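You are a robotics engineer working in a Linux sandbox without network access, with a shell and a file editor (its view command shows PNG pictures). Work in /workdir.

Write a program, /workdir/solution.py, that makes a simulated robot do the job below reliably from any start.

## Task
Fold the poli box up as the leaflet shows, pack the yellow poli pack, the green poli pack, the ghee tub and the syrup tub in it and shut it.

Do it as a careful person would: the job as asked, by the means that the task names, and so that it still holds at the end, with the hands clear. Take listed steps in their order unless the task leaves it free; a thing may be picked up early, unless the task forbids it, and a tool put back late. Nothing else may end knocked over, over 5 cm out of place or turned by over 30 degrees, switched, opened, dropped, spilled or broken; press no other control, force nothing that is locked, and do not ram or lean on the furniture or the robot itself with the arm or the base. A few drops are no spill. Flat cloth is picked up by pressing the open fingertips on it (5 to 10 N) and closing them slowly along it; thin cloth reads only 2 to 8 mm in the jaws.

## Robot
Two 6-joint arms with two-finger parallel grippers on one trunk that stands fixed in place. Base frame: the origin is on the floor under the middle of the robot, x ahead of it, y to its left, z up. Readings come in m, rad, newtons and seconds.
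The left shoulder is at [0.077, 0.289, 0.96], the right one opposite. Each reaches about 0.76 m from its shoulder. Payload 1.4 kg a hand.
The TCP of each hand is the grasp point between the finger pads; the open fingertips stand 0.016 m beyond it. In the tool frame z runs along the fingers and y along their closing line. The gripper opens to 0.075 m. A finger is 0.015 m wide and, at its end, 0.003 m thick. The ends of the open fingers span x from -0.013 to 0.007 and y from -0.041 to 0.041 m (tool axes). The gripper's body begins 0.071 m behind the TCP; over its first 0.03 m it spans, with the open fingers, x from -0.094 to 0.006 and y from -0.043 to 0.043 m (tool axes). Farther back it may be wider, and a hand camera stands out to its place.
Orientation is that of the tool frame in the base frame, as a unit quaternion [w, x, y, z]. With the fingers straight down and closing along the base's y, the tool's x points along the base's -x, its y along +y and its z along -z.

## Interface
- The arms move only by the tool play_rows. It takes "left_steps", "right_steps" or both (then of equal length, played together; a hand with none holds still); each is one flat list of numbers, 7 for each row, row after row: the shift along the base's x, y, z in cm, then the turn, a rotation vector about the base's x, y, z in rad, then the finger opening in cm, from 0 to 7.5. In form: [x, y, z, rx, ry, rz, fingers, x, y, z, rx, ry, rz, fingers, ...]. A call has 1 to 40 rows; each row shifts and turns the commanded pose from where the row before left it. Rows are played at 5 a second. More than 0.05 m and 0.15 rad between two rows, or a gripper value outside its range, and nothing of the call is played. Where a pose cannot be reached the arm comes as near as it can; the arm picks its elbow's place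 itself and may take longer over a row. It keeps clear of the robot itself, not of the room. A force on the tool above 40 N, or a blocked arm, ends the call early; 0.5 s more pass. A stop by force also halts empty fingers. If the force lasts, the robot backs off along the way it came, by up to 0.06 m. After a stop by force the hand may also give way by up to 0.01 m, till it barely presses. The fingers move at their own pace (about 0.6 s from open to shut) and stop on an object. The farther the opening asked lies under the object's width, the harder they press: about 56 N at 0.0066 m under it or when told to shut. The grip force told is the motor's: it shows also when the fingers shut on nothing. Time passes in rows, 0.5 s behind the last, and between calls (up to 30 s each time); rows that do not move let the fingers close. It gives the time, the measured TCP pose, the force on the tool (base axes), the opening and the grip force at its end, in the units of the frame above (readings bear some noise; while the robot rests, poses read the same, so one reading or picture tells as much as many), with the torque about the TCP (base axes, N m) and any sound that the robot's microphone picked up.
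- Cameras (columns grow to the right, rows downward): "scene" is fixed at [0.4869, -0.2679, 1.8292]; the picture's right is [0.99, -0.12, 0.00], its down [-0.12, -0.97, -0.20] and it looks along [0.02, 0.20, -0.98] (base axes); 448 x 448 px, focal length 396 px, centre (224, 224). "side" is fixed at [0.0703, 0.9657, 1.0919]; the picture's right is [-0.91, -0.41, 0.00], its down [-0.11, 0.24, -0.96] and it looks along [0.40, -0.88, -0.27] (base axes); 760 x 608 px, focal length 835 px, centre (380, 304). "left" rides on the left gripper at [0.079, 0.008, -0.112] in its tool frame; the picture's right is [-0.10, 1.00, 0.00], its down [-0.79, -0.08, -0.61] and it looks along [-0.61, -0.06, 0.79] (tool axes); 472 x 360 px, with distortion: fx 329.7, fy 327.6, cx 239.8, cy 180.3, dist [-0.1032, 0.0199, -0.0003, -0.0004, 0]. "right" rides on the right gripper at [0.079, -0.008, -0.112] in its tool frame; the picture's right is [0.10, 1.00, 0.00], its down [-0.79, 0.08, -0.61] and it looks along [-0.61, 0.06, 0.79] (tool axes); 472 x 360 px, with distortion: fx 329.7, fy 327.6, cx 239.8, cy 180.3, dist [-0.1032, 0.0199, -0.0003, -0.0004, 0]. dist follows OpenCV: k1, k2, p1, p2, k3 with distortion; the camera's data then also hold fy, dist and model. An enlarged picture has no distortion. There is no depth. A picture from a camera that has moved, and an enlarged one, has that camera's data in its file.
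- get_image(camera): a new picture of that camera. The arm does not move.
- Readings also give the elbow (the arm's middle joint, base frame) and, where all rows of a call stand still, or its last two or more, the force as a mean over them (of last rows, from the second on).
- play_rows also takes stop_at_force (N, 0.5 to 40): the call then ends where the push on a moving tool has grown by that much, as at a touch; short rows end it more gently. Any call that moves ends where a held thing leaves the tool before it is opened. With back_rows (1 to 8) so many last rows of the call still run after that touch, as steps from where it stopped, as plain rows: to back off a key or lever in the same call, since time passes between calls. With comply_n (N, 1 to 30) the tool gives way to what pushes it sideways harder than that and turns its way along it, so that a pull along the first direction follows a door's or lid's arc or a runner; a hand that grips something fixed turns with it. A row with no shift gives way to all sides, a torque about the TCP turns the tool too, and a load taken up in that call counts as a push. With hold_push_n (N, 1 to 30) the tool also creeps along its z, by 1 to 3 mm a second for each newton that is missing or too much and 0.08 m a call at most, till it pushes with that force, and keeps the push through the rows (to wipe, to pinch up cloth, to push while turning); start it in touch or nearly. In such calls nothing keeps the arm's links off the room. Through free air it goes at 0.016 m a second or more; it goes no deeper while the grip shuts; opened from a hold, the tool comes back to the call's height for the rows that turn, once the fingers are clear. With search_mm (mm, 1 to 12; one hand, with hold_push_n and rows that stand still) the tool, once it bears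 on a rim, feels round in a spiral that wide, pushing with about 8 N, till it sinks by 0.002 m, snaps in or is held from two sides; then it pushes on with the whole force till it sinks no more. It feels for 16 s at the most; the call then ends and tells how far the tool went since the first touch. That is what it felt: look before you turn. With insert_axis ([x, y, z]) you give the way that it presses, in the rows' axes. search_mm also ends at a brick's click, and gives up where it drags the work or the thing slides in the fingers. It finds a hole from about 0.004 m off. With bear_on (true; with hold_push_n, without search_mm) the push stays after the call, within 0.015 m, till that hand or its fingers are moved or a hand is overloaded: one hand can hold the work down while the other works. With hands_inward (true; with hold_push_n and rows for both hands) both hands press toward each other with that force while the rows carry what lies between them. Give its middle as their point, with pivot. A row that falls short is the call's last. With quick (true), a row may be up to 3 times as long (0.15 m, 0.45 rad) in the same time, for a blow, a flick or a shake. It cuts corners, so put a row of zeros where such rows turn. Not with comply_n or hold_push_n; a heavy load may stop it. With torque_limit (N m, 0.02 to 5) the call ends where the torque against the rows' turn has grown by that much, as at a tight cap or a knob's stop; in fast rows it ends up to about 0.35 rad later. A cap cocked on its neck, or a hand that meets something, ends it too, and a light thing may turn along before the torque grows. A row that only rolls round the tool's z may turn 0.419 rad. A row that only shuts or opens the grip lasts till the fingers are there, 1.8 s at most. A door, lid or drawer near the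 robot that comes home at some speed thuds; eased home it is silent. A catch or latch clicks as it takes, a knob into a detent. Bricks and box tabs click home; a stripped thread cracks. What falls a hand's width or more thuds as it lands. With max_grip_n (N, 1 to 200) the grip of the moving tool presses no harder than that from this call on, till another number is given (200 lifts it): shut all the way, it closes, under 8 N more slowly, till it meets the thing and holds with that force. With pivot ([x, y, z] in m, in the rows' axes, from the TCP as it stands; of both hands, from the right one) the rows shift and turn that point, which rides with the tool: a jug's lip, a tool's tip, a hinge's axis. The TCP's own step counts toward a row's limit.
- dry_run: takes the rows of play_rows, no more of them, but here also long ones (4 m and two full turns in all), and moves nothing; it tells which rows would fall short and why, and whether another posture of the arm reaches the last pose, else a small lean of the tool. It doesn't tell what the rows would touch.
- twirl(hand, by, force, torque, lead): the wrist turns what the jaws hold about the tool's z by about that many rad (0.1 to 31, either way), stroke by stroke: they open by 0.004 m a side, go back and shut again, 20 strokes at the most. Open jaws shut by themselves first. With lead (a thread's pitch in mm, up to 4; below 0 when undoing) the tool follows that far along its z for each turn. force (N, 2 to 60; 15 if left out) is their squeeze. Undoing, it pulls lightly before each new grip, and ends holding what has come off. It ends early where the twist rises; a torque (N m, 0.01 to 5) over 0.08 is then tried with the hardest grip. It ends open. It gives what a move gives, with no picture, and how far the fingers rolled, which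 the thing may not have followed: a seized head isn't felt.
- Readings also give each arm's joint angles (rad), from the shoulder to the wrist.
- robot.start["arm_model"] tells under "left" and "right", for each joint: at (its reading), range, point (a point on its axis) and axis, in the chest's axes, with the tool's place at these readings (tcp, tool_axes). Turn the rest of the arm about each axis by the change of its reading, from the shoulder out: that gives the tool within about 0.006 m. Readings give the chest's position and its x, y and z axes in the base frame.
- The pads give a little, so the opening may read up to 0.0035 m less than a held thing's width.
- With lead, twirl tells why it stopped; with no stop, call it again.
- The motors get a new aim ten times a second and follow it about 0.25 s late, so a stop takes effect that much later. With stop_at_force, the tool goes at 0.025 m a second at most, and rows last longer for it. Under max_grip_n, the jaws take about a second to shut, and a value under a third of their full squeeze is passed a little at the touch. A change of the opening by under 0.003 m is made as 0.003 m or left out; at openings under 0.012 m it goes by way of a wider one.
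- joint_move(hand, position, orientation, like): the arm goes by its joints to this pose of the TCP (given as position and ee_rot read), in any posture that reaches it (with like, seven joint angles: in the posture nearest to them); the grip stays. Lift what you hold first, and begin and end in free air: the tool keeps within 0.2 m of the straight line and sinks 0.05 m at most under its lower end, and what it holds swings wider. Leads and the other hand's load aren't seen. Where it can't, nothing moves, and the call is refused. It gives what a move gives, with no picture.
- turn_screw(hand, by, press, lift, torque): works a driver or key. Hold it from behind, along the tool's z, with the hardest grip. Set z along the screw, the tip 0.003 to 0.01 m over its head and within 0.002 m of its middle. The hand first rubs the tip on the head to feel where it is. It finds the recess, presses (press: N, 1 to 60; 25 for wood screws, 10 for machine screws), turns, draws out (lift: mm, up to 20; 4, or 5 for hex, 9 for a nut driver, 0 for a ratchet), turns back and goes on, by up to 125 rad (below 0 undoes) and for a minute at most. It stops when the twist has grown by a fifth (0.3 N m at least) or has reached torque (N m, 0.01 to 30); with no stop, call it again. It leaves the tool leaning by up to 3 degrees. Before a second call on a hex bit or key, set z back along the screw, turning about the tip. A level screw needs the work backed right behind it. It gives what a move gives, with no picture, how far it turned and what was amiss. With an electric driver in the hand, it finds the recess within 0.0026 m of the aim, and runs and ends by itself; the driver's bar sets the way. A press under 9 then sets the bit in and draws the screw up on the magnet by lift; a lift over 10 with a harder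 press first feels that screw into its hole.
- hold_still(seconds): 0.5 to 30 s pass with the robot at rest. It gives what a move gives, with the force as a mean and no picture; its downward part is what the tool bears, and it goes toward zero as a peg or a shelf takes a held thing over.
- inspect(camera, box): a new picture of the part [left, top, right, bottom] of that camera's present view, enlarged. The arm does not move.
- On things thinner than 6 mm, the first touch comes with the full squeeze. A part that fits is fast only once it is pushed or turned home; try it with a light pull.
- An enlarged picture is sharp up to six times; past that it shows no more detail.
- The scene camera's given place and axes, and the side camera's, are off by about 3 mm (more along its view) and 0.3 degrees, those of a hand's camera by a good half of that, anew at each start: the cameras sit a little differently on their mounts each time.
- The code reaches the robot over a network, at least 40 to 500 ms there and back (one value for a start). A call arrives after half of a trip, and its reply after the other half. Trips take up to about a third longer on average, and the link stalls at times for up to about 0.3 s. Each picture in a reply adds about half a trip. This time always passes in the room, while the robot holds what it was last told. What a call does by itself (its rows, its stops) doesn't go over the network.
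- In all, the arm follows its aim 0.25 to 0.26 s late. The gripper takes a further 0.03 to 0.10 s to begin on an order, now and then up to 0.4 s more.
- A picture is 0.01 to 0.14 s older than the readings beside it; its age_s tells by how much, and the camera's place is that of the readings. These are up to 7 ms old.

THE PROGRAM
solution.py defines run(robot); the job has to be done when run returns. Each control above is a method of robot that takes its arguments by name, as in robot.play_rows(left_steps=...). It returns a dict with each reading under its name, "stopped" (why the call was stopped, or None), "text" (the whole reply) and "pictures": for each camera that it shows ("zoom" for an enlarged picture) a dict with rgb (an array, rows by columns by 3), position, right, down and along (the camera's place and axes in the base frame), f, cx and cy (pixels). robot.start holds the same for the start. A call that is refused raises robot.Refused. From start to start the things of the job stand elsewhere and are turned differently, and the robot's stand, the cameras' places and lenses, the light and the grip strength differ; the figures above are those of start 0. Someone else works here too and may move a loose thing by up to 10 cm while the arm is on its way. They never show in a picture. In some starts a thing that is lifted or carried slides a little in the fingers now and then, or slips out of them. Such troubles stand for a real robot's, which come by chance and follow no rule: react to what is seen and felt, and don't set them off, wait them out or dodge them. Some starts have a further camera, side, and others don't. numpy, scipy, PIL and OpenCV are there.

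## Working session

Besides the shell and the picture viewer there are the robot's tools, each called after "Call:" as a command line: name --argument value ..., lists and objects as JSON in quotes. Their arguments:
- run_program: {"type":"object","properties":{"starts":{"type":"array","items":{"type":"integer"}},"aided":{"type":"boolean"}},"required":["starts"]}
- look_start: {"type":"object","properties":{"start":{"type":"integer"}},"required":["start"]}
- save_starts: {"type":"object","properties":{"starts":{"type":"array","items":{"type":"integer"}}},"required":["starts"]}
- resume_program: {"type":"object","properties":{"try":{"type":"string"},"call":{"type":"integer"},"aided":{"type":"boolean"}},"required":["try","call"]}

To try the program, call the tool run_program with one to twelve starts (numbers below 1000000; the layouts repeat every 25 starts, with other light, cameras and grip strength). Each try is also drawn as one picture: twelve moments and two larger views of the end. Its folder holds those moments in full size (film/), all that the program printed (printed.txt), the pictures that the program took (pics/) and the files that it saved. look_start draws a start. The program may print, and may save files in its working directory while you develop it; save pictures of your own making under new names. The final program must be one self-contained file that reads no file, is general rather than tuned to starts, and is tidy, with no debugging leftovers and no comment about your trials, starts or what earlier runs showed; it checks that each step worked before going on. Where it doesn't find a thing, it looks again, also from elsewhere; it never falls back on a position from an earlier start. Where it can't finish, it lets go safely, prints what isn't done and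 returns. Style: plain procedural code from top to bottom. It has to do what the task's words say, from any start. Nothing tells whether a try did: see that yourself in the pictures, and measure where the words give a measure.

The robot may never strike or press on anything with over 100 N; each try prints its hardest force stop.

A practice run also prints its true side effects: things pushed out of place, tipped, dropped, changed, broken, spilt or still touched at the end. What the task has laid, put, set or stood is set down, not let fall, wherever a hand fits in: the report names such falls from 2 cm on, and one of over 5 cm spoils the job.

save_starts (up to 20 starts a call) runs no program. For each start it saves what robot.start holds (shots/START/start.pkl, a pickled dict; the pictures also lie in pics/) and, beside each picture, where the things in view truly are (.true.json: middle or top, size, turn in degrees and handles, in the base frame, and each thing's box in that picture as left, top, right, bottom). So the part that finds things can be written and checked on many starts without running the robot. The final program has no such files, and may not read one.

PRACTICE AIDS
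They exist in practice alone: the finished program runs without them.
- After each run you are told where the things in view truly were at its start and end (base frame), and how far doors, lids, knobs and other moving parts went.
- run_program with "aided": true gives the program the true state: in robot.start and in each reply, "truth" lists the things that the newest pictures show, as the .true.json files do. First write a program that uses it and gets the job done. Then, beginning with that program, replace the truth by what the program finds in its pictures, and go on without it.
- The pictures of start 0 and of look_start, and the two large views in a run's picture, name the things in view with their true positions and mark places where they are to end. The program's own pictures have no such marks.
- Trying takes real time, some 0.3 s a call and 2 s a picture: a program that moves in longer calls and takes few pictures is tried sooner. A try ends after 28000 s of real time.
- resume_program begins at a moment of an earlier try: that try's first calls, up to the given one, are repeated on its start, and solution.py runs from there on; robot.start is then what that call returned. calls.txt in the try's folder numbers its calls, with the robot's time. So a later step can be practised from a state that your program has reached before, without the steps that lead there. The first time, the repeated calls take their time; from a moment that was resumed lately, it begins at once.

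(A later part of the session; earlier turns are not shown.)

```bash
cd /workdir; ls; wc -l dev/*.py; cat dev/build.sh; cat tmp/env.py; cat dev/10_geom.py dev/20_arm.py
```

```text
__pycache__
dev
pics
runs
shots
solution.py
start0
tmp
   145 dev/10_geom.py
   203 dev/20_arm.py
   217 dev/25_plan.py
   136 dev/30_see.py
   127 dev/40_cal.py
   187 dev/42_room.py
   220 dev/45_slide.py
   108 dev/50_fold.py
    93 dev/52_pry.py
   153 dev/55_fold2.py
   143 dev/57_lid.py
   131 dev/60_pack.py
    98 dev/65_shut.py
   155 dev/90_dbg.py
    41 dev/base0.py
    20 dev/kin.py
     2 dev/outline.py
  2179 total
#!/bin/bash
# usage: dev/build.sh  (experiment on stdin)
cd /workdir; cat dev/[1-9]?_*.py > solution.py; cat >> solution.py; python3 -m py_compile solution.py
import pickle,sys,glob,json,time,os
os.chdir('/workdir'); sys.path.insert(0,'tmp')
for f in sorted(glob.glob('dev/[1-9]?_*.py')): exec(compile(open(f).read(),f,'exec'))
class Fake:
    def __init__(s,i): s.start=pickle.load(open(f'shots/{i}/start.pkl','rb'))
def things(i): return json.load(open(glob.glob(f'shots/{i}/pics/*scene.true.json')[0]))['things']
def true_box(i):
    b=[t for t in things(i) if t['name']=='poli box'][0]; return np.array([*b['centre'][:2],.74,np.radians(b['yaw'])])
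exec(open('/workdir/tmp/why.py').read())
import re

import cv2
import numpy as np
from scipy import ndimage, sparse
from scipy.sparse.csgraph import dijkstra
from scipy.spatial.transform import Rotation

MM = 0.001
HANDS = ("left", "right")
EX, EY, EZ = np.eye(3)
TABLE = 0.74
DOWN = np.diag([-1.0, 1.0, -1.0])
S = {}  # all that is known of the robot and the room


class Trouble(Exception):
    """The job cannot go on."""


class Setback(Exception):
    """A step has gone wrong, and may be tried again."""


# ---------------------------------------------------------------- geometry

def unit(v):
    return np.asarray(v, float) / np.linalg.norm(v)


def rot(v):
    return cv2.Rodrigues(np.asarray(v, float))[0]


def turn(axis, degrees):
    return rot(np.asarray(axis, float) * np.radians(degrees))


def rotvec(R):
    return Rotation.from_matrix(R).as_rotvec()


def from_quat(q):
    return Rotation.from_quat([q[1], q[2], q[3], q[0]]).as_matrix()


# ---------------------------------------------------------------- the blank
# Box frame: X across, Y from the front wall to the lid, Z up from the table; lengths in mm.

CARD = 3.0


def mirrored(points):
    return [(-x, y) for x, y in points[::-1]]


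def both_halves(points):
    return points + mirrored(points)


SIDE = [(91.5, -94), (139.6, -94), (139.6, 94), (91.5, 94)]
FRONT_EAR = [(94.8, -93.3), (94.8, -153), (127.5, -153), (137.7, -133), (137.7, -93.3)]
BACK_EAR = [(137.7, 93.3), (137.7, 128.5), (127.5, 148.3), (94.8, 148.3), (94.8, 93.3)]
WING = [(87, 151), (95, 153), (103, 158.5), (111, 167), (119, 179.5), (127, 195), (127, 305.4), (87, 321)]
# name: parent, point on the crease, axis of folding, outline (anticlockwise)
PANELS = {
    "base": (None, (0, 96.5), -EX, both_halves([(91.5, -96.5), (91.5, 96.5)])),
    "left side": ("base", (-91.5, 0), EY, mirrored(SIDE)),
    "right side": ("base", (91.5, 0), -EY, SIDE),
    "left front ear": ("left side", (0, -93.3), -EX, mirrored(FRONT_EAR)),
    "right front ear": ("right side", (0, -93.3), -EX, FRONT_EAR),
    "left back ear": ("left side", (0, 93.3), EX, mirrored(BACK_EAR)),
    "right back ear": ("right side", (0, 93.3), EX, BACK_EAR),
    "front wall": ("base", (0, -96.5), -EX, both_halves([(92.9, -144.5), (92.9, -96.5)])),
    "wall top": ("front wall", (0, -144.5), -EX, both_halves([(88.6, -151.5), (89, -144.5)])),
    "inner wall": ("wall top", (0, -151.5), -EX, both_halves(
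        [(32.5, -198), (34, -201), (66, -201), (67.5, -198), (85.8, -198), (88.6, -151.5)])),
    "back wall": ("base", (0, 96.5), EX, both_halves([(91.5, 96.5), (91.5, 144.6)])),
    "lid": ("back wall", (0, 144.6), EX, both_halves([(87, 144.6), (87, 327.6)])),
    "left lid wing": ("lid", (-87, 0), EY, mirrored(WING)),
    "right lid wing": ("lid", (87, 0), -EY, WING),
    "lid flap": ("lid", (0, 327.6), EX, both_halves([(82, 327.6), (70.6, 367.5)])),
}
SIDES, WINGS = ("left side", "right side"), ("left lid wing", "right lid wing")
EARS = [name for name in PANELS if name.endswith("ear")]
FRONT, BACK = ("front wall", "wall top", "inner wall"), ("back wall", "lid")
SLOTS = [[(x - 18.5, -92.7), (x - 18.5, -88), (x + 18.5, -88), (x + 18.5, -92.7)] for x in (-50.5, 50.5)]


def panel_frames(angles):
    """For each panel (R, t), which takes its points from the flat blank to the folded box."""
    frames = {}
    for name, (parent, point, axis, _) in PANELS.items():
        R, t = frames.get(parent, (np.eye(3), np.zeros(3)))
        M, p = turn(axis, angles[name]), np.array([*point, CARD / 2])
        frames[name] = (R @ M, R @ (p - M @ p) + t)
    return frames


def to_world(points, box=None):
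    x, y, z, yaw = S["box"] if box is None else box
    return np.asarray(points, float) * MM @ rot(EZ * yaw).T + [x, y, z]


def to_box(points):
    return (np.asarray(points, float) - S["box"][:3]) @ box_axes() / MM


def box_axes():
    return rot(EZ * S["box"][3])


def along_outline(outline, step):
    """Points along a polygon and the outward normals there."""
    points, normals = [], []
    outline = np.array(outline, float)
    for a, b in zip(outline, np.roll(outline, -1, 0)):
        length = np.linalg.norm(b - a)
        if length > 6:
            n = max(1, int(length / step))
            points += [a + (b - a) * (k + 0.5) / n for k in range(n)]
            normals += [np.array([b[1] - a[1], a[0] - b[0]]) / length] * n
    return np.array(points), np.array(normals)


def within(outline, points):
    shape = np.array(outline, np.float32)
    return np.array([cv2.pointPolygonTest(shape, (float(x), float(y)), False) >= 0 for x, y in points])


def flat_edges():
    """Points and normals along the cut edges of the flat blank."""
    points, normals = [], []
    for _, _, _, outline in PANELS.values():
        p, n = along_outline(outline, 4)
        free = ~np.any([within(panel[3], p + n) for panel in PANELS.values()], 0)
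        points.append(p[free])
        normals.append(n[free])
    for slot in SLOTS:
        p, n = along_outline(slot, 2)
        points.append(p)
        normals.append(n)
    points, normals = np.vstack(points), np.vstack(normals)
    return np.c_[points, np.full(len(points), CARD)], np.c_[normals, np.zeros(len(points))]


# ---------------------------------------------------------------- the arms
# A pose is (place of the TCP, tool axes, opening in mm, force and moment that the tool exerts), all as they truly are.

JOINTS = [0, 1, 3, 4, 5, 6]
TIP = 16.0  # mm from the TCP to the fingertips
UPPER_ARM, FOREARM, WRIST_LENGTH, ELBOW_OFFSET = 0.264, 0.2523, 0.074, 0.24
WRIST = np.array([-0.044, 0.0, -0.1663])  # where the last two axes meet, in the tool frame
LINK_WEIGHTS = np.array([0.0, 13.7, 9.8, 4.4, 3.9, 6.9])
STIFFNESS = np.array([80.0, 80.0, 80.0, 10.0, 10.0, 10.0])
FRICTION = np.radians(0.22)  # how far a joint trails its command
LOAD_FLEX = np.radians([0, 0.01, 0.1, 0.6, 0.6, 0])  # how far a link gives beyond its motor, per N m
NO_LOAD = np.zeros(6)
# joint offsets, joint flex per N m, shift and turn of the camera on its mount
ARM_GUESS = np.r_[np.zeros(6), np.radians([0, 0.07, 0.3, 0.7, 0.65, 0]), np.zeros(6)]
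ARM_DOUBT = np.r_[np.radians([1, 1.5, 1.5, 2, 2, 3]), np.radians([1e-3, 0.04, 0.12, 0.35, 0.3, 1e-3]),
                  [0.0015] * 3, [0.003] * 3]


def forward(hand, q):
    """The tool's place and axes, and the joints' points and axes, at one or many sets of joint angles."""
    foot, side = S["feet"][hand]
    yaw, lean, bend, pitch, sway, roll = np.moveaxis(q, -1, 0)[..., None]
    h, a = np.cos(yaw) * EX + np.sin(side * yaw) * EY, np.cos(yaw) * EY - np.sin(side * yaw) * EX
    pitch = lean + bend + pitch
    upper, fore, d = (np.sin(t) * h + np.cos(t) * EZ for t in (lean, lean + bend - ELBOW_OFFSET, pitch))
    n = np.sin(pitch) * EZ - np.cos(pitch) * h
    z = np.sin(sway) * d + side * np.cos(sway) * a
    y = np.sin(sway) * a - side * np.cos(sway) * d
    c, s = np.cos(roll), np.sin(side * roll)
    R = np.stack([s * y - c * n, c * y + s * n, z], -1)
    points = foot + np.cumsum(np.stack([0 * h, 0.02 * h, UPPER_ARM * upper, FOREARM * fore, WRIST_LENGTH * d, 0 * h], -2), -2)
    return points[..., 5, :] - R @ WRIST, R, points, np.stack([side * EZ + 0 * h, a, a, a, -side * n, side * z], -2)


def inverse(hand, p, R):
    """Joint angles for one or many tool poses, and the room (rad) left to the joints' ends."""
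    foot, side = S["feet"][hand]
    z = R[..., 2]
    wrist = p + R @ WRIST
    h = (wrist - foot) * [1, 1, 0]
    h /= np.linalg.norm(h, axis=-1, keepdims=True)
    a = np.cross(EZ, h)
    pitch = np.arctan2((z * h).sum(-1), z[..., 2]) % (2 * np.pi)
    d = np.sin(pitch)[..., None] * h + np.cos(pitch)[..., None] * EZ
    shoulder, knuckle = foot + 0.02 * h, wrist - WRIST_LENGTH * d
    v = knuckle - shoulder
    span = np.linalg.norm(v, axis=-1)
    lean = np.arctan2((v * h).sum(-1), v[..., 2]) - np.arccos(
        np.clip((span ** 2 + UPPER_ARM ** 2 - FOREARM ** 2) / (2 * span * UPPER_ARM), -1, 1))
    bend = np.arccos(np.clip((span ** 2 - UPPER_ARM ** 2 - FOREARM ** 2) / (2 * UPPER_ARM * FOREARM), -1, 1))
    n = np.cross(d, a)
    roll = np.arctan2((R[..., 1] * n).sum(-1), -(R[..., 0] * n).sum(-1))
    q = np.stack([side * np.arctan2(h[..., 1], h[..., 0]), lean, bend + ELBOW_OFFSET, pitch - lean - bend - ELBOW_OFFSET,
                  np.pi / 2 - side * np.arcsin(np.clip((z * a).sum(-1), -1, 1)), side * roll], -1)
    room = np.minimum(q - S["ranges"][hand][:, 0], S["ranges"][hand][:, 1] - q).min(-1)
    return q, np.minimum(room, (UPPER_ARM + FOREARM - span) * 8)


def jacobian(hand, q):
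    p, _, points, axes = forward(hand, q)
    return np.concatenate([np.cross(axes, p[..., None, :] - points), axes], -1)


def joint_errors(hand, q, load=NO_LOAD, cal=None):
    """By how much the joints truly stand beyond their readings."""
    cal = S["cal"][hand] if cal is None else cal
    p, R, points, axes = forward(hand, q)
    centres = np.vstack([(points[:4] + points[1:5]) / 2, points[5] + np.outer([0.035, 0.065], R[:, 2])])
    moments = np.cumsum((centres * LINK_WEIGHTS[:, None])[::-1], 0)[::-1]
    weights = np.cumsum(LINK_WEIGHTS[::-1])[::-1]
    torques = (np.cross(moments - points * weights[:, None], -EZ) * axes).sum(1)
    return cal[:6] + cal[6:12] * torques - LOAD_FLEX * (np.c_[np.cross(axes, p - points), axes] @ load)


def joints(hand, reply=None):
    return np.array((reply or S["reply"])[hand + "_joint angles"])[JOINTS]


def read_pose(hand):
    return np.array(S["reply"][hand + "_position"]), from_quat(S["reply"][hand + "_ee_rot"])


def gap(hand):
    return S["reply"][hand + "_finger_gap"] / MM


def felt(hand):
    """The force and moment that the tool exerts, from how far the joints stay behind their commands."""
    q = joints(hand)
    J = jacobian(hand, q)
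    torques = STIFFNESS * (inverse(hand, *S["sent"][hand])[0] - q - S["lead"][hand])
    scale = np.diag([1, 1, 1, 0.05, 0.05, 0.05]) * 20
    A = J @ scale / (STIFFNESS * FRICTION)[:, None]
    return scale @ np.linalg.solve(A.T @ A + np.eye(6), A.T @ (torques / (STIFFNESS * FRICTION)))


def true_pose(hand):
    q = joints(hand)
    return forward(hand, q + joint_errors(hand, q, felt(hand)))[:2]


def rebase(hand):
    """Take up the robot's own view that the hand is commanded to where it stands."""
    S["sent"][hand], S["lead"][hand] = read_pose(hand), np.zeros(6)
    S["aim"][hand] = (*true_pose(hand), S["aim"].get(hand, (0, 0, 75.0))[2], NO_LOAD)
    S["unsure"].add(hand)


def begin(robot):
    start = robot.start
    S.update(robot=robot, reply=start, feet={}, ranges={}, cal={"scene": np.zeros(6)}, aim={}, sent={}, lead={}, unsure=set(),
             clicks=0, room={}, angles=dict.fromkeys(PANELS, 0.0), goods={}, packed=[], quarters=range(4))
    for hand in HANDS:
        model = start["arm_model"][hand]
        S["feet"][hand] = np.add(start["chest position"], [*model["point"][0][:2], 0]), model["axis"][0][2]
        S["ranges"][hand] = np.array(model["range"])[JOINTS]
        S["cal"][hand] = ARM_GUESS.copy()
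        rebase(hand)


def between(a, b, s):
    """The pose at the fraction s of the way from a to b."""
    return a[0] + (b[0] - a[0]) * s, rot(rotvec(b[1] @ a[1].T) * s) @ a[1], a[2] + (b[2] - a[2]) * s, a[3] + (b[3] - a[3]) * s


def line(a, b, step=35.0, rows=1):
    """Rows from pose a to pose b, at most step mm apart."""
    angle = np.linalg.norm(rotvec(b[1] @ a[1].T))
    n = int(np.ceil(max(rows, np.linalg.norm(b[0] - a[0]) / (step * MM), angle / min(0.12, step * 0.012),
                        np.linalg.norm(b[3][:3] - a[3][:3]) / 1.5)))
    return [between(a, b, (k + 1) / n) for k in range(n)]


def rows_for(hand, poses):
    """The rows that take a hand through poses, allowing for its errors, its softness and its friction."""
    (p0, R0), rows = S["sent"][hand], []
    q = inverse(hand, *S["aim"][hand][:2])[0]
    for p, R, opening, load in poses:
        before, q = q, inverse(hand, p, R)[0]
        S["lead"][hand] = np.clip(S["lead"][hand] + 2 * (q - before), -FRICTION, FRICTION)
        command = q - joint_errors(hand, q, load) + jacobian(hand, q) @ load / STIFFNESS + S["lead"][hand]
        p, R = forward(hand, np.clip(command, S["ranges"][hand][:, 0] + [0, 0, 0.3, 0, 0, 0], S["ranges"][hand][:, 1]))[:2]
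        shift, spin = p - p0, rotvec(R @ R0.T)
        shift *= min(1.0, 0.049 / (np.linalg.norm(shift) + 1e-9))
        spin *= min(1.0, 0.148 / (np.linalg.norm(spin) + 1e-9))
        rows += [*(shift * 100), *spin, np.clip(opening / 10, 0, 7.5)]
        p0, R0 = p0 + shift, rot(spin) @ R0
    S["sent"][hand], S["aim"][hand] = (p0, R0), poses[-1]
    return [float(v) for v in rows]


def play(paths, carrying=False, **options):
    """Move the hands through poses, one a row. A move that is cut short is a setback."""
    count, first = max(len(path) for path in paths.values()), 0
    while first < count:
        rows = range(first, min(first + 40, count))
        steps = {hand + "_steps": rows_for(hand, [path[min(k, len(path) - 1)] for k in rows]) for hand, path in paths.items()}
        reply = S["reply"] = S["robot"].play_rows(**steps, **options)
        S["clicks"] += sum(line.count("click") for line in reply["text"].splitlines() if line.startswith("heard"))
        first += len(rows)
        if reply["stopped"] or "hand out of reach" in reply["text"]:
            for hand in paths:
                rebase(hand)
            row = re.search(r"stopped in row (\d+).*left the tool", reply["text"])
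            if carrying or not row:
                raise Setback(reply["stopped"] or "a pose was out of reach")
            first = rows[0] + int(row[1])


def move(hand, *poses, step=35.0, rows=1, **options):
    path, last = [], S["aim"][hand]
    for pose in poses:
        path += line(last, pose, step, rows)
        last = pose
    play({hand: path}, **options)


def tool(point, axes, opening, at=(0, 0, TIP), force=(0, 0, 0), moment=(0, 0, 0)):
    """The pose that has the tool's point `at` (mm) at `point` and exerts a force there; all else in the box frame."""
    B, arm = box_axes(), axes @ np.asarray(at, float)
    load = np.r_[B @ force, B @ (np.cross(arm * MM, force) + moment)]
    return to_world(np.asarray(point, float) - arm), B @ axes, float(opening), load


def heading(hand, p):
    v = p - S["feet"][hand][0]
    return np.degrees(np.arctan2(v[1], v[0]))


def pose_at(hand, q, opening):
    return (*forward(hand, q)[:2], opening, NO_LOAD)


def swing(hand, q0, q1, opening):
    """Rows that turn the joints evenly from q0 to q1."""
    way = np.linalg.norm(forward(hand, q0)[0] - forward(hand, q1)[0])
    n = int(np.ceil(max(way / 0.03, np.abs(q1 - q0).sum() / 0.16, np.abs(q1 - q0).max() / 0.1, 1)))
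    return [pose_at(hand, q0 + (q1 - q0) * (k + 1) / n, opening) for k in range(n)]


def raised(pose, height):
    return pose[0] + EZ * max(0.0, TABLE + height * MM - pose[0][2]), pose[1], pose[2], NO_LOAD
```

```bash
cd /workdir; cat dev/25_plan.py dev/30_see.py
```

```text
# ---------------------------------------------------------------- keeping clear
# The arms are modelled as balls, obstacles as convex solids (A, b), which hold the points x with A x <= b.

# x, y, z and radius in the tool frame (mm); a finger's y counts from its pad
FINGER_BALLS = np.array([
    (-1, 2, 11, 5), (3, 3, -2, 5), (-17, 3, -1, 6), (2, 5, -20, 7), (-31, 5, -19, 8), (0, 7, -40, 9), (-24, 7, -42, 12),
    (-48, 7, -36, 10), (-70, 8, -52, 11), (-88, 9, -58, 11), (-6, 11, -60, 14)], float)
HAND_BALLS = np.array([
    (-10, 30, -80, 20), (-10, -30, -80, 20), (-80, 32, -76, 22), (-80, -32, -76, 22), (-44, 24, -80, 24), (-44, -24, -80, 24),
    (-44, 0, -118, 33), (-74, 0, -98, 20), (88, 0, -113, 24), (48, 0, -119, 12), (12, 0, -124, 12)], float)
RADII = MM * np.r_[FINGER_BALLS[:, 3], FINGER_BALLS[:, 3], HAND_BALLS[:, 3], 35, 42, 50, 36, 36, 36, 42, 58, 58, [42] * 5]
UPPER = -5  # the last balls are the upper arm's
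TIP_BALLS = [0, len(FINGER_BALLS)]
BIG_BALLS = np.r_[TIP_BALLS, 6, 6 + len(FINGER_BALLS), np.flatnonzero(RADII > 0.0125)]
FRONT_BALLS = np.arange(2 * len(FINGER_BALLS) + len(HAND_BALLS))
PARKED = np.array([-0.5, -0.55, 1.28, 1.45, np.pi / 2, 0.0])


def other(hand):
    return HANDS[1 - HANDS.index(hand)]


def block(centre, axes, half):
    A = np.vstack([axes.T, -axes.T])
    return A, A @ centre + np.r_[half, half]


SHELF = block(np.array([0.06, 0, 0.841]), np.eye(3), [0.12, 0.438, 0.063])


def slab(name, frames):
    """A panel of the box as an obstacle."""
    outline = cv2.convexHull(np.array(PANELS[name][3], np.float32))[:, 0].astype(float)
    sides = np.roll(outline, -1, 0) - outline
    A = np.vstack([np.c_[sides[:, 1], -sides[:, 0], 0 * sides[:, 0]] / np.linalg.norm(sides, axis=1)[:, None], EZ, -EZ])
    b = np.r_[(A[:-2, :2] * outline).sum(1), CARD, 0] * MM
    R, t = frames[name]
    A = A @ (box_axes() @ R).T
    return A, b + A @ to_world(t)


def panels(skip=(), **changes):
    """The raised panels as obstacles."""
    frames = panel_frames({**S["angles"], **changes})
    return [slab(name, frames) for name, (R, t) in frames.items() if name not in skip and (R[2, 2] < 0.99 or t[2] > 8)]


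def sweeping(states, touched=(), skip=()):
    """The panels as obstacles that change from pose to pose; the fingers may meet those that are touched."""
    frames = [panel_frames({**S["angles"], **state}) for state in states]
    raised = [name for name in PANELS if name not in skip and any(f[name][0][2, 2] < 0.99 or f[name][1][2] > 8 for f in frames)]
    slabs = {name: [np.array(a) for a in zip(*(slab(name, f) for f in frames))] for name in raised}
    return [(A, b[:, None], 2 * len(FINGER_BALLS) * (name in touched)) for name, (A, b) in slabs.items()]


def balls(hand, q, opening):
    """The middles of the arm's balls, at one or many sets of joint angles."""
    p, R, points, axes = forward(hand, q)
    finger = FINGER_BALLS[:, :3] + np.asarray(opening, float)[..., None, None] / 2 * EY
    local = np.concatenate([finger, finger * [1, -1, 1], HAND_BALLS[:, :3] + 0 * finger[..., :1, :]], -2) * MM
    elbow, knuckle, wrist = (points[..., k, :] for k in (2, 3, 4))
    above = np.cross(knuckle - elbow, axes[..., 1, :]) / FOREARM
    links = [wrist, wrist - S["feet"][hand][1] * 0.066 * axes[..., 4, :], knuckle + 0.15 * (wrist - knuckle)]
    links += [knuckle + (elbow - knuckle) * s + max(0.018, 0.04 * s * (s < 1)) * above for s in (0.15, 0.3, 0.45, 0.6, 0.8, 1)]
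    links += [elbow + (points[..., 1, :] - elbow) * s for s in (0.15, 0.4, 0.65, 0.9, 1.15)]
    return np.concatenate([p[..., None, :] + local @ np.swapaxes(R, -1, -2), np.stack(links, -2)], -2)


def distance(middles, solid):
    A, b, first = (*solid, 0)[:3]
    return ((middles[..., first:UPPER, :] @ A.swapaxes(-1, -2) - b).max(-1) - RADII[first:UPPER]).min(-1)


def stacked(paths):
    return [np.array([[pose[k] for pose in path] for path in paths]) for k in range(4)]


def assess(hand, p, R, opening, load, solids):
    """For paths of equal length: the least clearance (mm), and the balls as they stand and as they are commanded."""
    q, room = inverse(hand, p, R)
    command = q + (jacobian(hand, q) @ load[..., None])[..., 0] / STIFFNESS
    room = np.minimum(room, np.minimum(command - S["ranges"][hand][:, 0], S["ranges"][hand][:, 1] - command).min(-1))
    middles, sent = balls(hand, q, opening), balls(hand, command, opening)
    height, index = middles[..., 2] - RADII - TABLE, cells(middles)
    own = np.linalg.norm(middles[..., FRONT_BALLS, None, :] - middles[..., None, UPPER + 1:, :], axis=-1).min(-1)
    gaps = [(room - 0.03) * 0.25, (room > 0.03) - 0.5, 2 * (0.1 - np.linalg.norm(forward(hand, command)[0] - p, axis=-1)),
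            np.delete(height, TIP_BALLS, -1).min(-1) + 0.012, (own - RADII[FRONT_BALLS]).min(-1) - 0.05,
            np.where(height < 0.006, 2 * S["top"][index] * MM - 0.01, 1).min(-1),
            np.maximum(S["clutter"][index] * MM - RADII, height - 0.11).min(-1), distance(sent, SHELF) - 0.012]
    gaps += [distance(middles, solid) for solid in (SHELF, *S["room"].values(), *solids)]
    return np.min([g.min(1) for g in gaps], 0) / MM, np.stack([middles, sent], 2).reshape(len(p), -1, len(RADII), 3)


def apart(one, many):
    """The least distance (mm) between the balls of one path and those of each of many paths."""
    a, b = one[:, BIG_BALLS].reshape(-1, 3), many[:, :, BIG_BALLS]
    d = np.sqrt(np.maximum((a * a).sum(1) + (b * b).sum(-1)[..., None] - 2 * b @ a.T, 0)) - np.tile(RADII[BIG_BALLS], len(one))
    return (d.min(-1) - RADII[BIG_BALLS]).min((1, 2)) / MM


def rank(options, solids, least=0, enough=20):
    """Options are (cost, hand, path, details). Gives those that are clear, best first, with merit and balls."""
    ranked = []
    for hand in HANDS:
        own = [option for option in options if option[1] == hand]
        if own:
            gaps, middles = assess(hand, *stacked([option[2] for option in own]), solids)
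            ranked += [(min(g, enough) - option[0], option, m) for g, m, option in zip(gaps, middles, own) if g > least]
    return sorted(ranked, key=lambda entry: -entry[0])


def choose(works, holds):
    """The best pair of ranked options, one for each hand, in which the arms keep apart and the blank does not spin."""
    best = (-np.inf, None, None)
    for hand in HANDS:
        partners = [entry for entry in holds if entry[1][1] != hand]
        if not partners:
            continue
        merits, middles = np.array([entry[0] for entry in partners]), np.array([entry[2] for entry in partners])
        for merit, option, own in [entry for entry in works if entry[1][1] == hand][:40]:
            twist = np.abs([np.cross(p - middles[:, 0, 0], load[:3])[:, 2] + load[5] for p, _, _, load in option[2]]).max(0)
            total = merit + merits - 40 * np.maximum(twist - 0.2, 0)
            fit = np.flatnonzero((twist < 0.5) & (total + 30 > best[0]))[:250]
            if len(fit):
                gaps = apart(own[2 * partners[0][1][3][2]:], middles[fit])
                total = np.where(gaps > 4, total[fit] + np.minimum(gaps, 30), -np.inf)
                if total.max() > best[0]:
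                    best = total.max(), option, partners[fit[total.argmax()]][1]
    return best


def plan(job):
    """The merit of the best way to do a job, and its options for the working hand and for the holding one.

    A job gives options and obstacles for either hand, and then the shapes through which the box passes.
    """
    works, obstacles, holds, hold_obstacles, *shapes = job()
    ranked = rank(works, obstacles + [tray_solid()])
    if not ranked or shapes and elbow_room("box", S["box"][None], swept(shapes))[0] < 3:
        return -np.inf, None, None
    return choose(ranked, rank(holds, hold_obstacles + [tray_solid()])) if holds else (ranked[0][0] + 50, ranked[0][1], None)


def standing(hand):
    p, R, opening, _ = S["aim"][hand]
    return balls(hand, inverse(hand, p, R)[0], opening)[None, None]


def travel(hand, pose, height=90, **options):
    """Go up, across by the joints, and down to a pose, by the lowest way that is clear."""
    start, rng = S["aim"][hand], np.random.default_rng(0)
    solids = [SHELF, *S["room"].values(), *(panels() if "box" in S else [])]
    lifts, best = height + np.array([0, 50, 110, 170]), (-np.inf, None)
    for k in range(300):
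        ends = lifts[[k // 3] * 2] if k < 12 else rng.choice(lifts, 2)
        q0, q1 = (np.clip(inverse(hand, *raised(a, lift)[:2])[0], *S["ranges"][hand].T) for a, lift in zip((start, pose), ends))
        middle = (q0 + q1) / 2
        via = (middle, middle - [0, 0.35, 0, -0.2, 0, 0], (middle + PARKED) / 2)[k % 3] + rng.normal(0, 0.3, 6) * (k >= 12)
        via = np.clip(via, *(S["ranges"][hand] + [0.1, -0.1]).T)
        across = swing(hand, q0, via, pose[2]) + swing(hand, via, q1, pose[2])
        p, R, opening, _ = (a[0] for a in stacked([across]))
        middles = balls(hand, inverse(hand, p, R)[0], opening)
        gaps = [distance(middles, solid).min() for solid in solids] + [(middles[..., 2] - RADII).min() - TABLE - 0.025]
        gaps += [(p @ A.T - b).max(-1).min() - 0.045 for A, b in solids if options.get("carrying")]
        clear = min(min(gaps) / MM, apart(middles, standing(other(hand)))[0], 25)
        if clear > best[0] + 2:
            best = clear, line(start, pose_at(hand, q0, start[2])) + across
        if best[0] > 22 - k / 12:
            break
    if best[0] < 5:
        print("tight travel", hand, best[0])
    play({hand: best[1] + line(best[1][-1], pose, 25)}, **options)


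def park(hand):
    """Lift the hand and put it out of the way."""
    goal = pose_at(hand, PARKED, S["aim"][hand][2])
    if np.linalg.norm(goal[0] - S["aim"][hand][0]) > MM:
        travel(hand, goal, 130)
    p, R = S["sent"][hand]
    if hand in S["unsure"] or np.linalg.norm(p - read_pose(hand)[0]) > 0.012:
        S["reply"] = S["robot"].joint_move(hand=hand, position=p.tolist(), like=S["reply"][hand + "_joint angles"],
                                           orientation=np.roll(Rotation.from_matrix(R).as_quat(), 1).tolist())
        S["unsure"].discard(hand)


def let_go():
    """From whatever state: take off all load, open the fingers, draw them back and park the hands."""
    for _ in range(4):
        try:
            for hand in sorted(HANDS, key=lambda hand: -S["aim"][hand][0][2]):
                p, R, opening, _ = S["aim"][hand]
                if p[2] < TABLE + 0.3:
                    move(hand, (p, R, opening, NO_LOAD), max_grip_n=200)
                    opening = opening if gap(hand) < 1 else gap(hand) + 12
                    play({hand: [(p, R, opening, NO_LOAD)] * 3})
                    back = p + (EZ - 3 * R[:, 2]) * 0.01
                    if inverse(hand, back, R)[1] > 0.03:
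                        move(hand, (back, R, opening, NO_LOAD), step=10)
                park(hand)
            return
        except Setback as reason:
            print("while drawing back:", reason)
    raise Trouble("the hands cannot get clear")


def retract():
    """Draw both hands up from where they start, and turn them aside."""
    paths = {}
    for hand in HANDS:
        high = np.r_[joints(hand)[0], PARKED[1:]]
        paths[hand] = swing(hand, joints(hand), high, 75.0) + swing(hand, high, PARKED, 75.0)
    play(paths)
    for hand in HANDS:
        park(hand)

# ---------------------------------------------------------------- pictures

def camera_of(picture):
    cam = dict(picture)
    cam["position"] = np.array(picture["position"], float)
    cam["axes"] = Rotation.from_matrix(np.array([picture[k] for k in ("right", "down", "along")], float).T).as_matrix()
    return cam


def moved(cam, M, t):
    return dict(cam, position=M @ cam["position"] + t, axes=M @ cam["axes"])


def nudged(cam, v):
    """The camera shifted and turned by v, in its own axes."""
    return dict(cam, position=cam["position"] + cam["axes"] @ v[:3], axes=cam["axes"] @ rot(v[3:]))


def project(cam, points):
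    """Pixel indices of points; those far outside the view land outside the picture."""
    d = (points - cam["position"]) @ cam["axes"]
    depth = np.maximum(d[..., 2], 0.005)
    x, y = d[..., 0] / depth, d[..., 1] / depth
    if cam.get("dist") is not None:
        r2 = np.minimum(x * x + y * y, 1.6)
        gain = 1 + cam["dist"][0] * r2 + cam["dist"][1] * r2 * r2
        x, y = x * gain, y * gain
    return np.stack([cam["f"] * x + cam["cx"] - 0.5, cam.get("fy", cam["f"]) * y + cam["cy"] - 0.5], -1)


def sample(image, uv):
    return ndimage.map_coordinates(image, [uv[..., 1], uv[..., 0]], order=1)


def gripper_parts(opening):
    """Corners (tool frame, mm) of convex pieces that make up the gripper."""
    parts = []
    for s in (-1, 1):
        g = opening / 2
        parts.append([(x, s * (g + y), z) for x, y, z in (
            (-8, 0, 16), (6, 0, 16), (-8, 3, 16), (6, 3, 16), (-56, 0, -37), (-56, 16, -37),
            (8, 0, -71), (8, 26, -71), (-94, 0, -71), (-94, 26, -71), (-94, 0, -58), (-94, 26, -58))])
    parts.append([(x, y, z) for x in (-94, 8) for y in (-52, 52) for z in (-71, -100)])
    return [np.array(part, float) for part in parts]


def paint(mask, cam, corners):
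    """Mark what a convex thing covers in a picture."""
    points = np.vstack([np.linspace(a, b, 4) for a in corners for b in corners])
    points = points[(points - cam["position"]) @ cam["axes"][:, 2] > 0.012]
    if len(points) > 2:
        hull = cv2.convexHull(np.clip(project(cam, points), -3000, 3000).astype(np.int32))
        cv2.fillConvexPoly(mask, hull, 1)


def hand_picture(hand):
    """A picture of a hand's camera, placed by the readings, with its own fingers masked."""
    cam = camera_of(S["robot"].get_image(camera=hand)["pictures"][hand])
    p, R = read_pose(hand)
    mask = np.zeros(cam["rgb"].shape[:2], np.uint8)
    for part in gripper_parts(gap(hand)):
        paint(mask, cam, p + part * MM @ R.T)
    cam.update(hand=hand, q=joints(hand), tool=(p, R), hidden=cv2.dilate(mask, np.ones((15, 15))) > 0)
    return cam


def corrected(cam, cal=None):
    """A camera put where it truly is."""
    if "hand" in cam:
        cal = S["cal"][cam["hand"]] if cal is None else cal
        p0, R0 = cam["tool"]
        p1, R1 = forward(cam["hand"], cam["q"] + joint_errors(cam["hand"], cam["q"], cal=cal))[:2]
        return nudged(moved(cam, R1 @ R0.T, p1 - R1 @ R0.T @ p0), cal[12:])
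    return nudged(cam, S["cal"]["scene"] if cal is None else cal)


def scene_picture(points=None):
    """A picture of the scene camera, enlarged to the given points."""
    if points is None:
        cam = camera_of(S["robot"].get_image(camera="scene")["pictures"]["scene"])
    else:
        uv = project(S["scene"], points)
        size = S["scene"]["rgb"].shape[0]
        half = int(np.clip((uv.max(0) - uv.min(0)).max() / 2 + 6, size / 12, size / 2))
        u, v = np.clip((uv.max(0) + uv.min(0)) / 2, half, size - half).astype(int).tolist()
        reply = S["robot"].inspect(camera="scene", box=[u - half, v - half, u + half, v + half])
        cam = camera_of(reply["pictures"]["zoom"])
    cam["hidden"] = np.zeros(cam["rgb"].shape[:2], bool)
    return cam


def slopes(cam, blur=0.8):
    """The gradient of the logarithm of the blue channel, in which card stands out against wood."""
    gy, gx = np.gradient(ndimage.gaussian_filter(np.log(cam["rgb"][..., 2].astype(np.float32) + 20), blur))
    gx[cam["hidden"]] = gy[cam["hidden"]] = 0
    return gx, gy


PLAN = (0.0, -0.8, 0.003, 334, 534)  # the table plan: x and y of its corner, m a cell, cells along x and y


def plan_points(z):
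    x, y = np.meshgrid(np.arange(PLAN[3]), np.arange(PLAN[4]), indexing="ij")
    return np.stack([PLAN[0] + x * PLAN[2], PLAN[1] + y * PLAN[2], np.full(x.shape, z)], -1)


def plan_view(cam, z):
    """The picture laid on the level plane at height z."""
    uv = project(cam, plan_points(z)).astype(np.float32)
    return cv2.remap(np.ascontiguousarray(cam["rgb"]), uv[..., 0], uv[..., 1], cv2.INTER_LINEAR).astype(np.float32)


def find_blank(cam, table):
    """Search the whole table for the flat blank's outline. Gives its pose and how well it fits."""
    view = plan_view(cam, table + CARD * MM)
    pale = ndimage.gaussian_filter(np.log((view[..., 2] + 8) / (view[..., 0] + 8)) + 0.4 * np.log(view[..., 1] + 8), 0.7)
    dark = ndimage.binary_dilation(view.max(2) < 40, iterations=1)
    gx, gy = np.gradient(pale)
    weight = ~dark / np.sqrt(gx ** 2 + gy ** 2 + 0.04 ** 2)
    gx, gy = (np.pad(g * weight, 140).astype(np.float32) for g in (gx, gy))
    points, normals = flat_edges()
    best = (-1.0, None)
    for degrees in np.arange(-180, 180, 2.0):
        M = turn(EZ, degrees)
        cells, n = np.round(points @ M.T * MM / PLAN[2]).astype(int) + 140, normals @ M.T
        score = 0
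        for g, k in ((gx, 0), (gy, 1)):
            kernel = np.zeros((281, 281), np.float32)
            np.add.at(kernel, (cells[:, 0], cells[:, 1]), -n[:, k])
            score = score + cv2.matchTemplate(g, kernel, cv2.TM_CCORR)
        i, j = np.unravel_index(score.argmax(), score.shape)
        if score[i, j] > best[0]:
            best = score[i, j], np.array([PLAN[0] + i * PLAN[2], PLAN[1] + j * PLAN[2], table, np.radians(degrees)])
    return best[1], best[0] / len(points)
```

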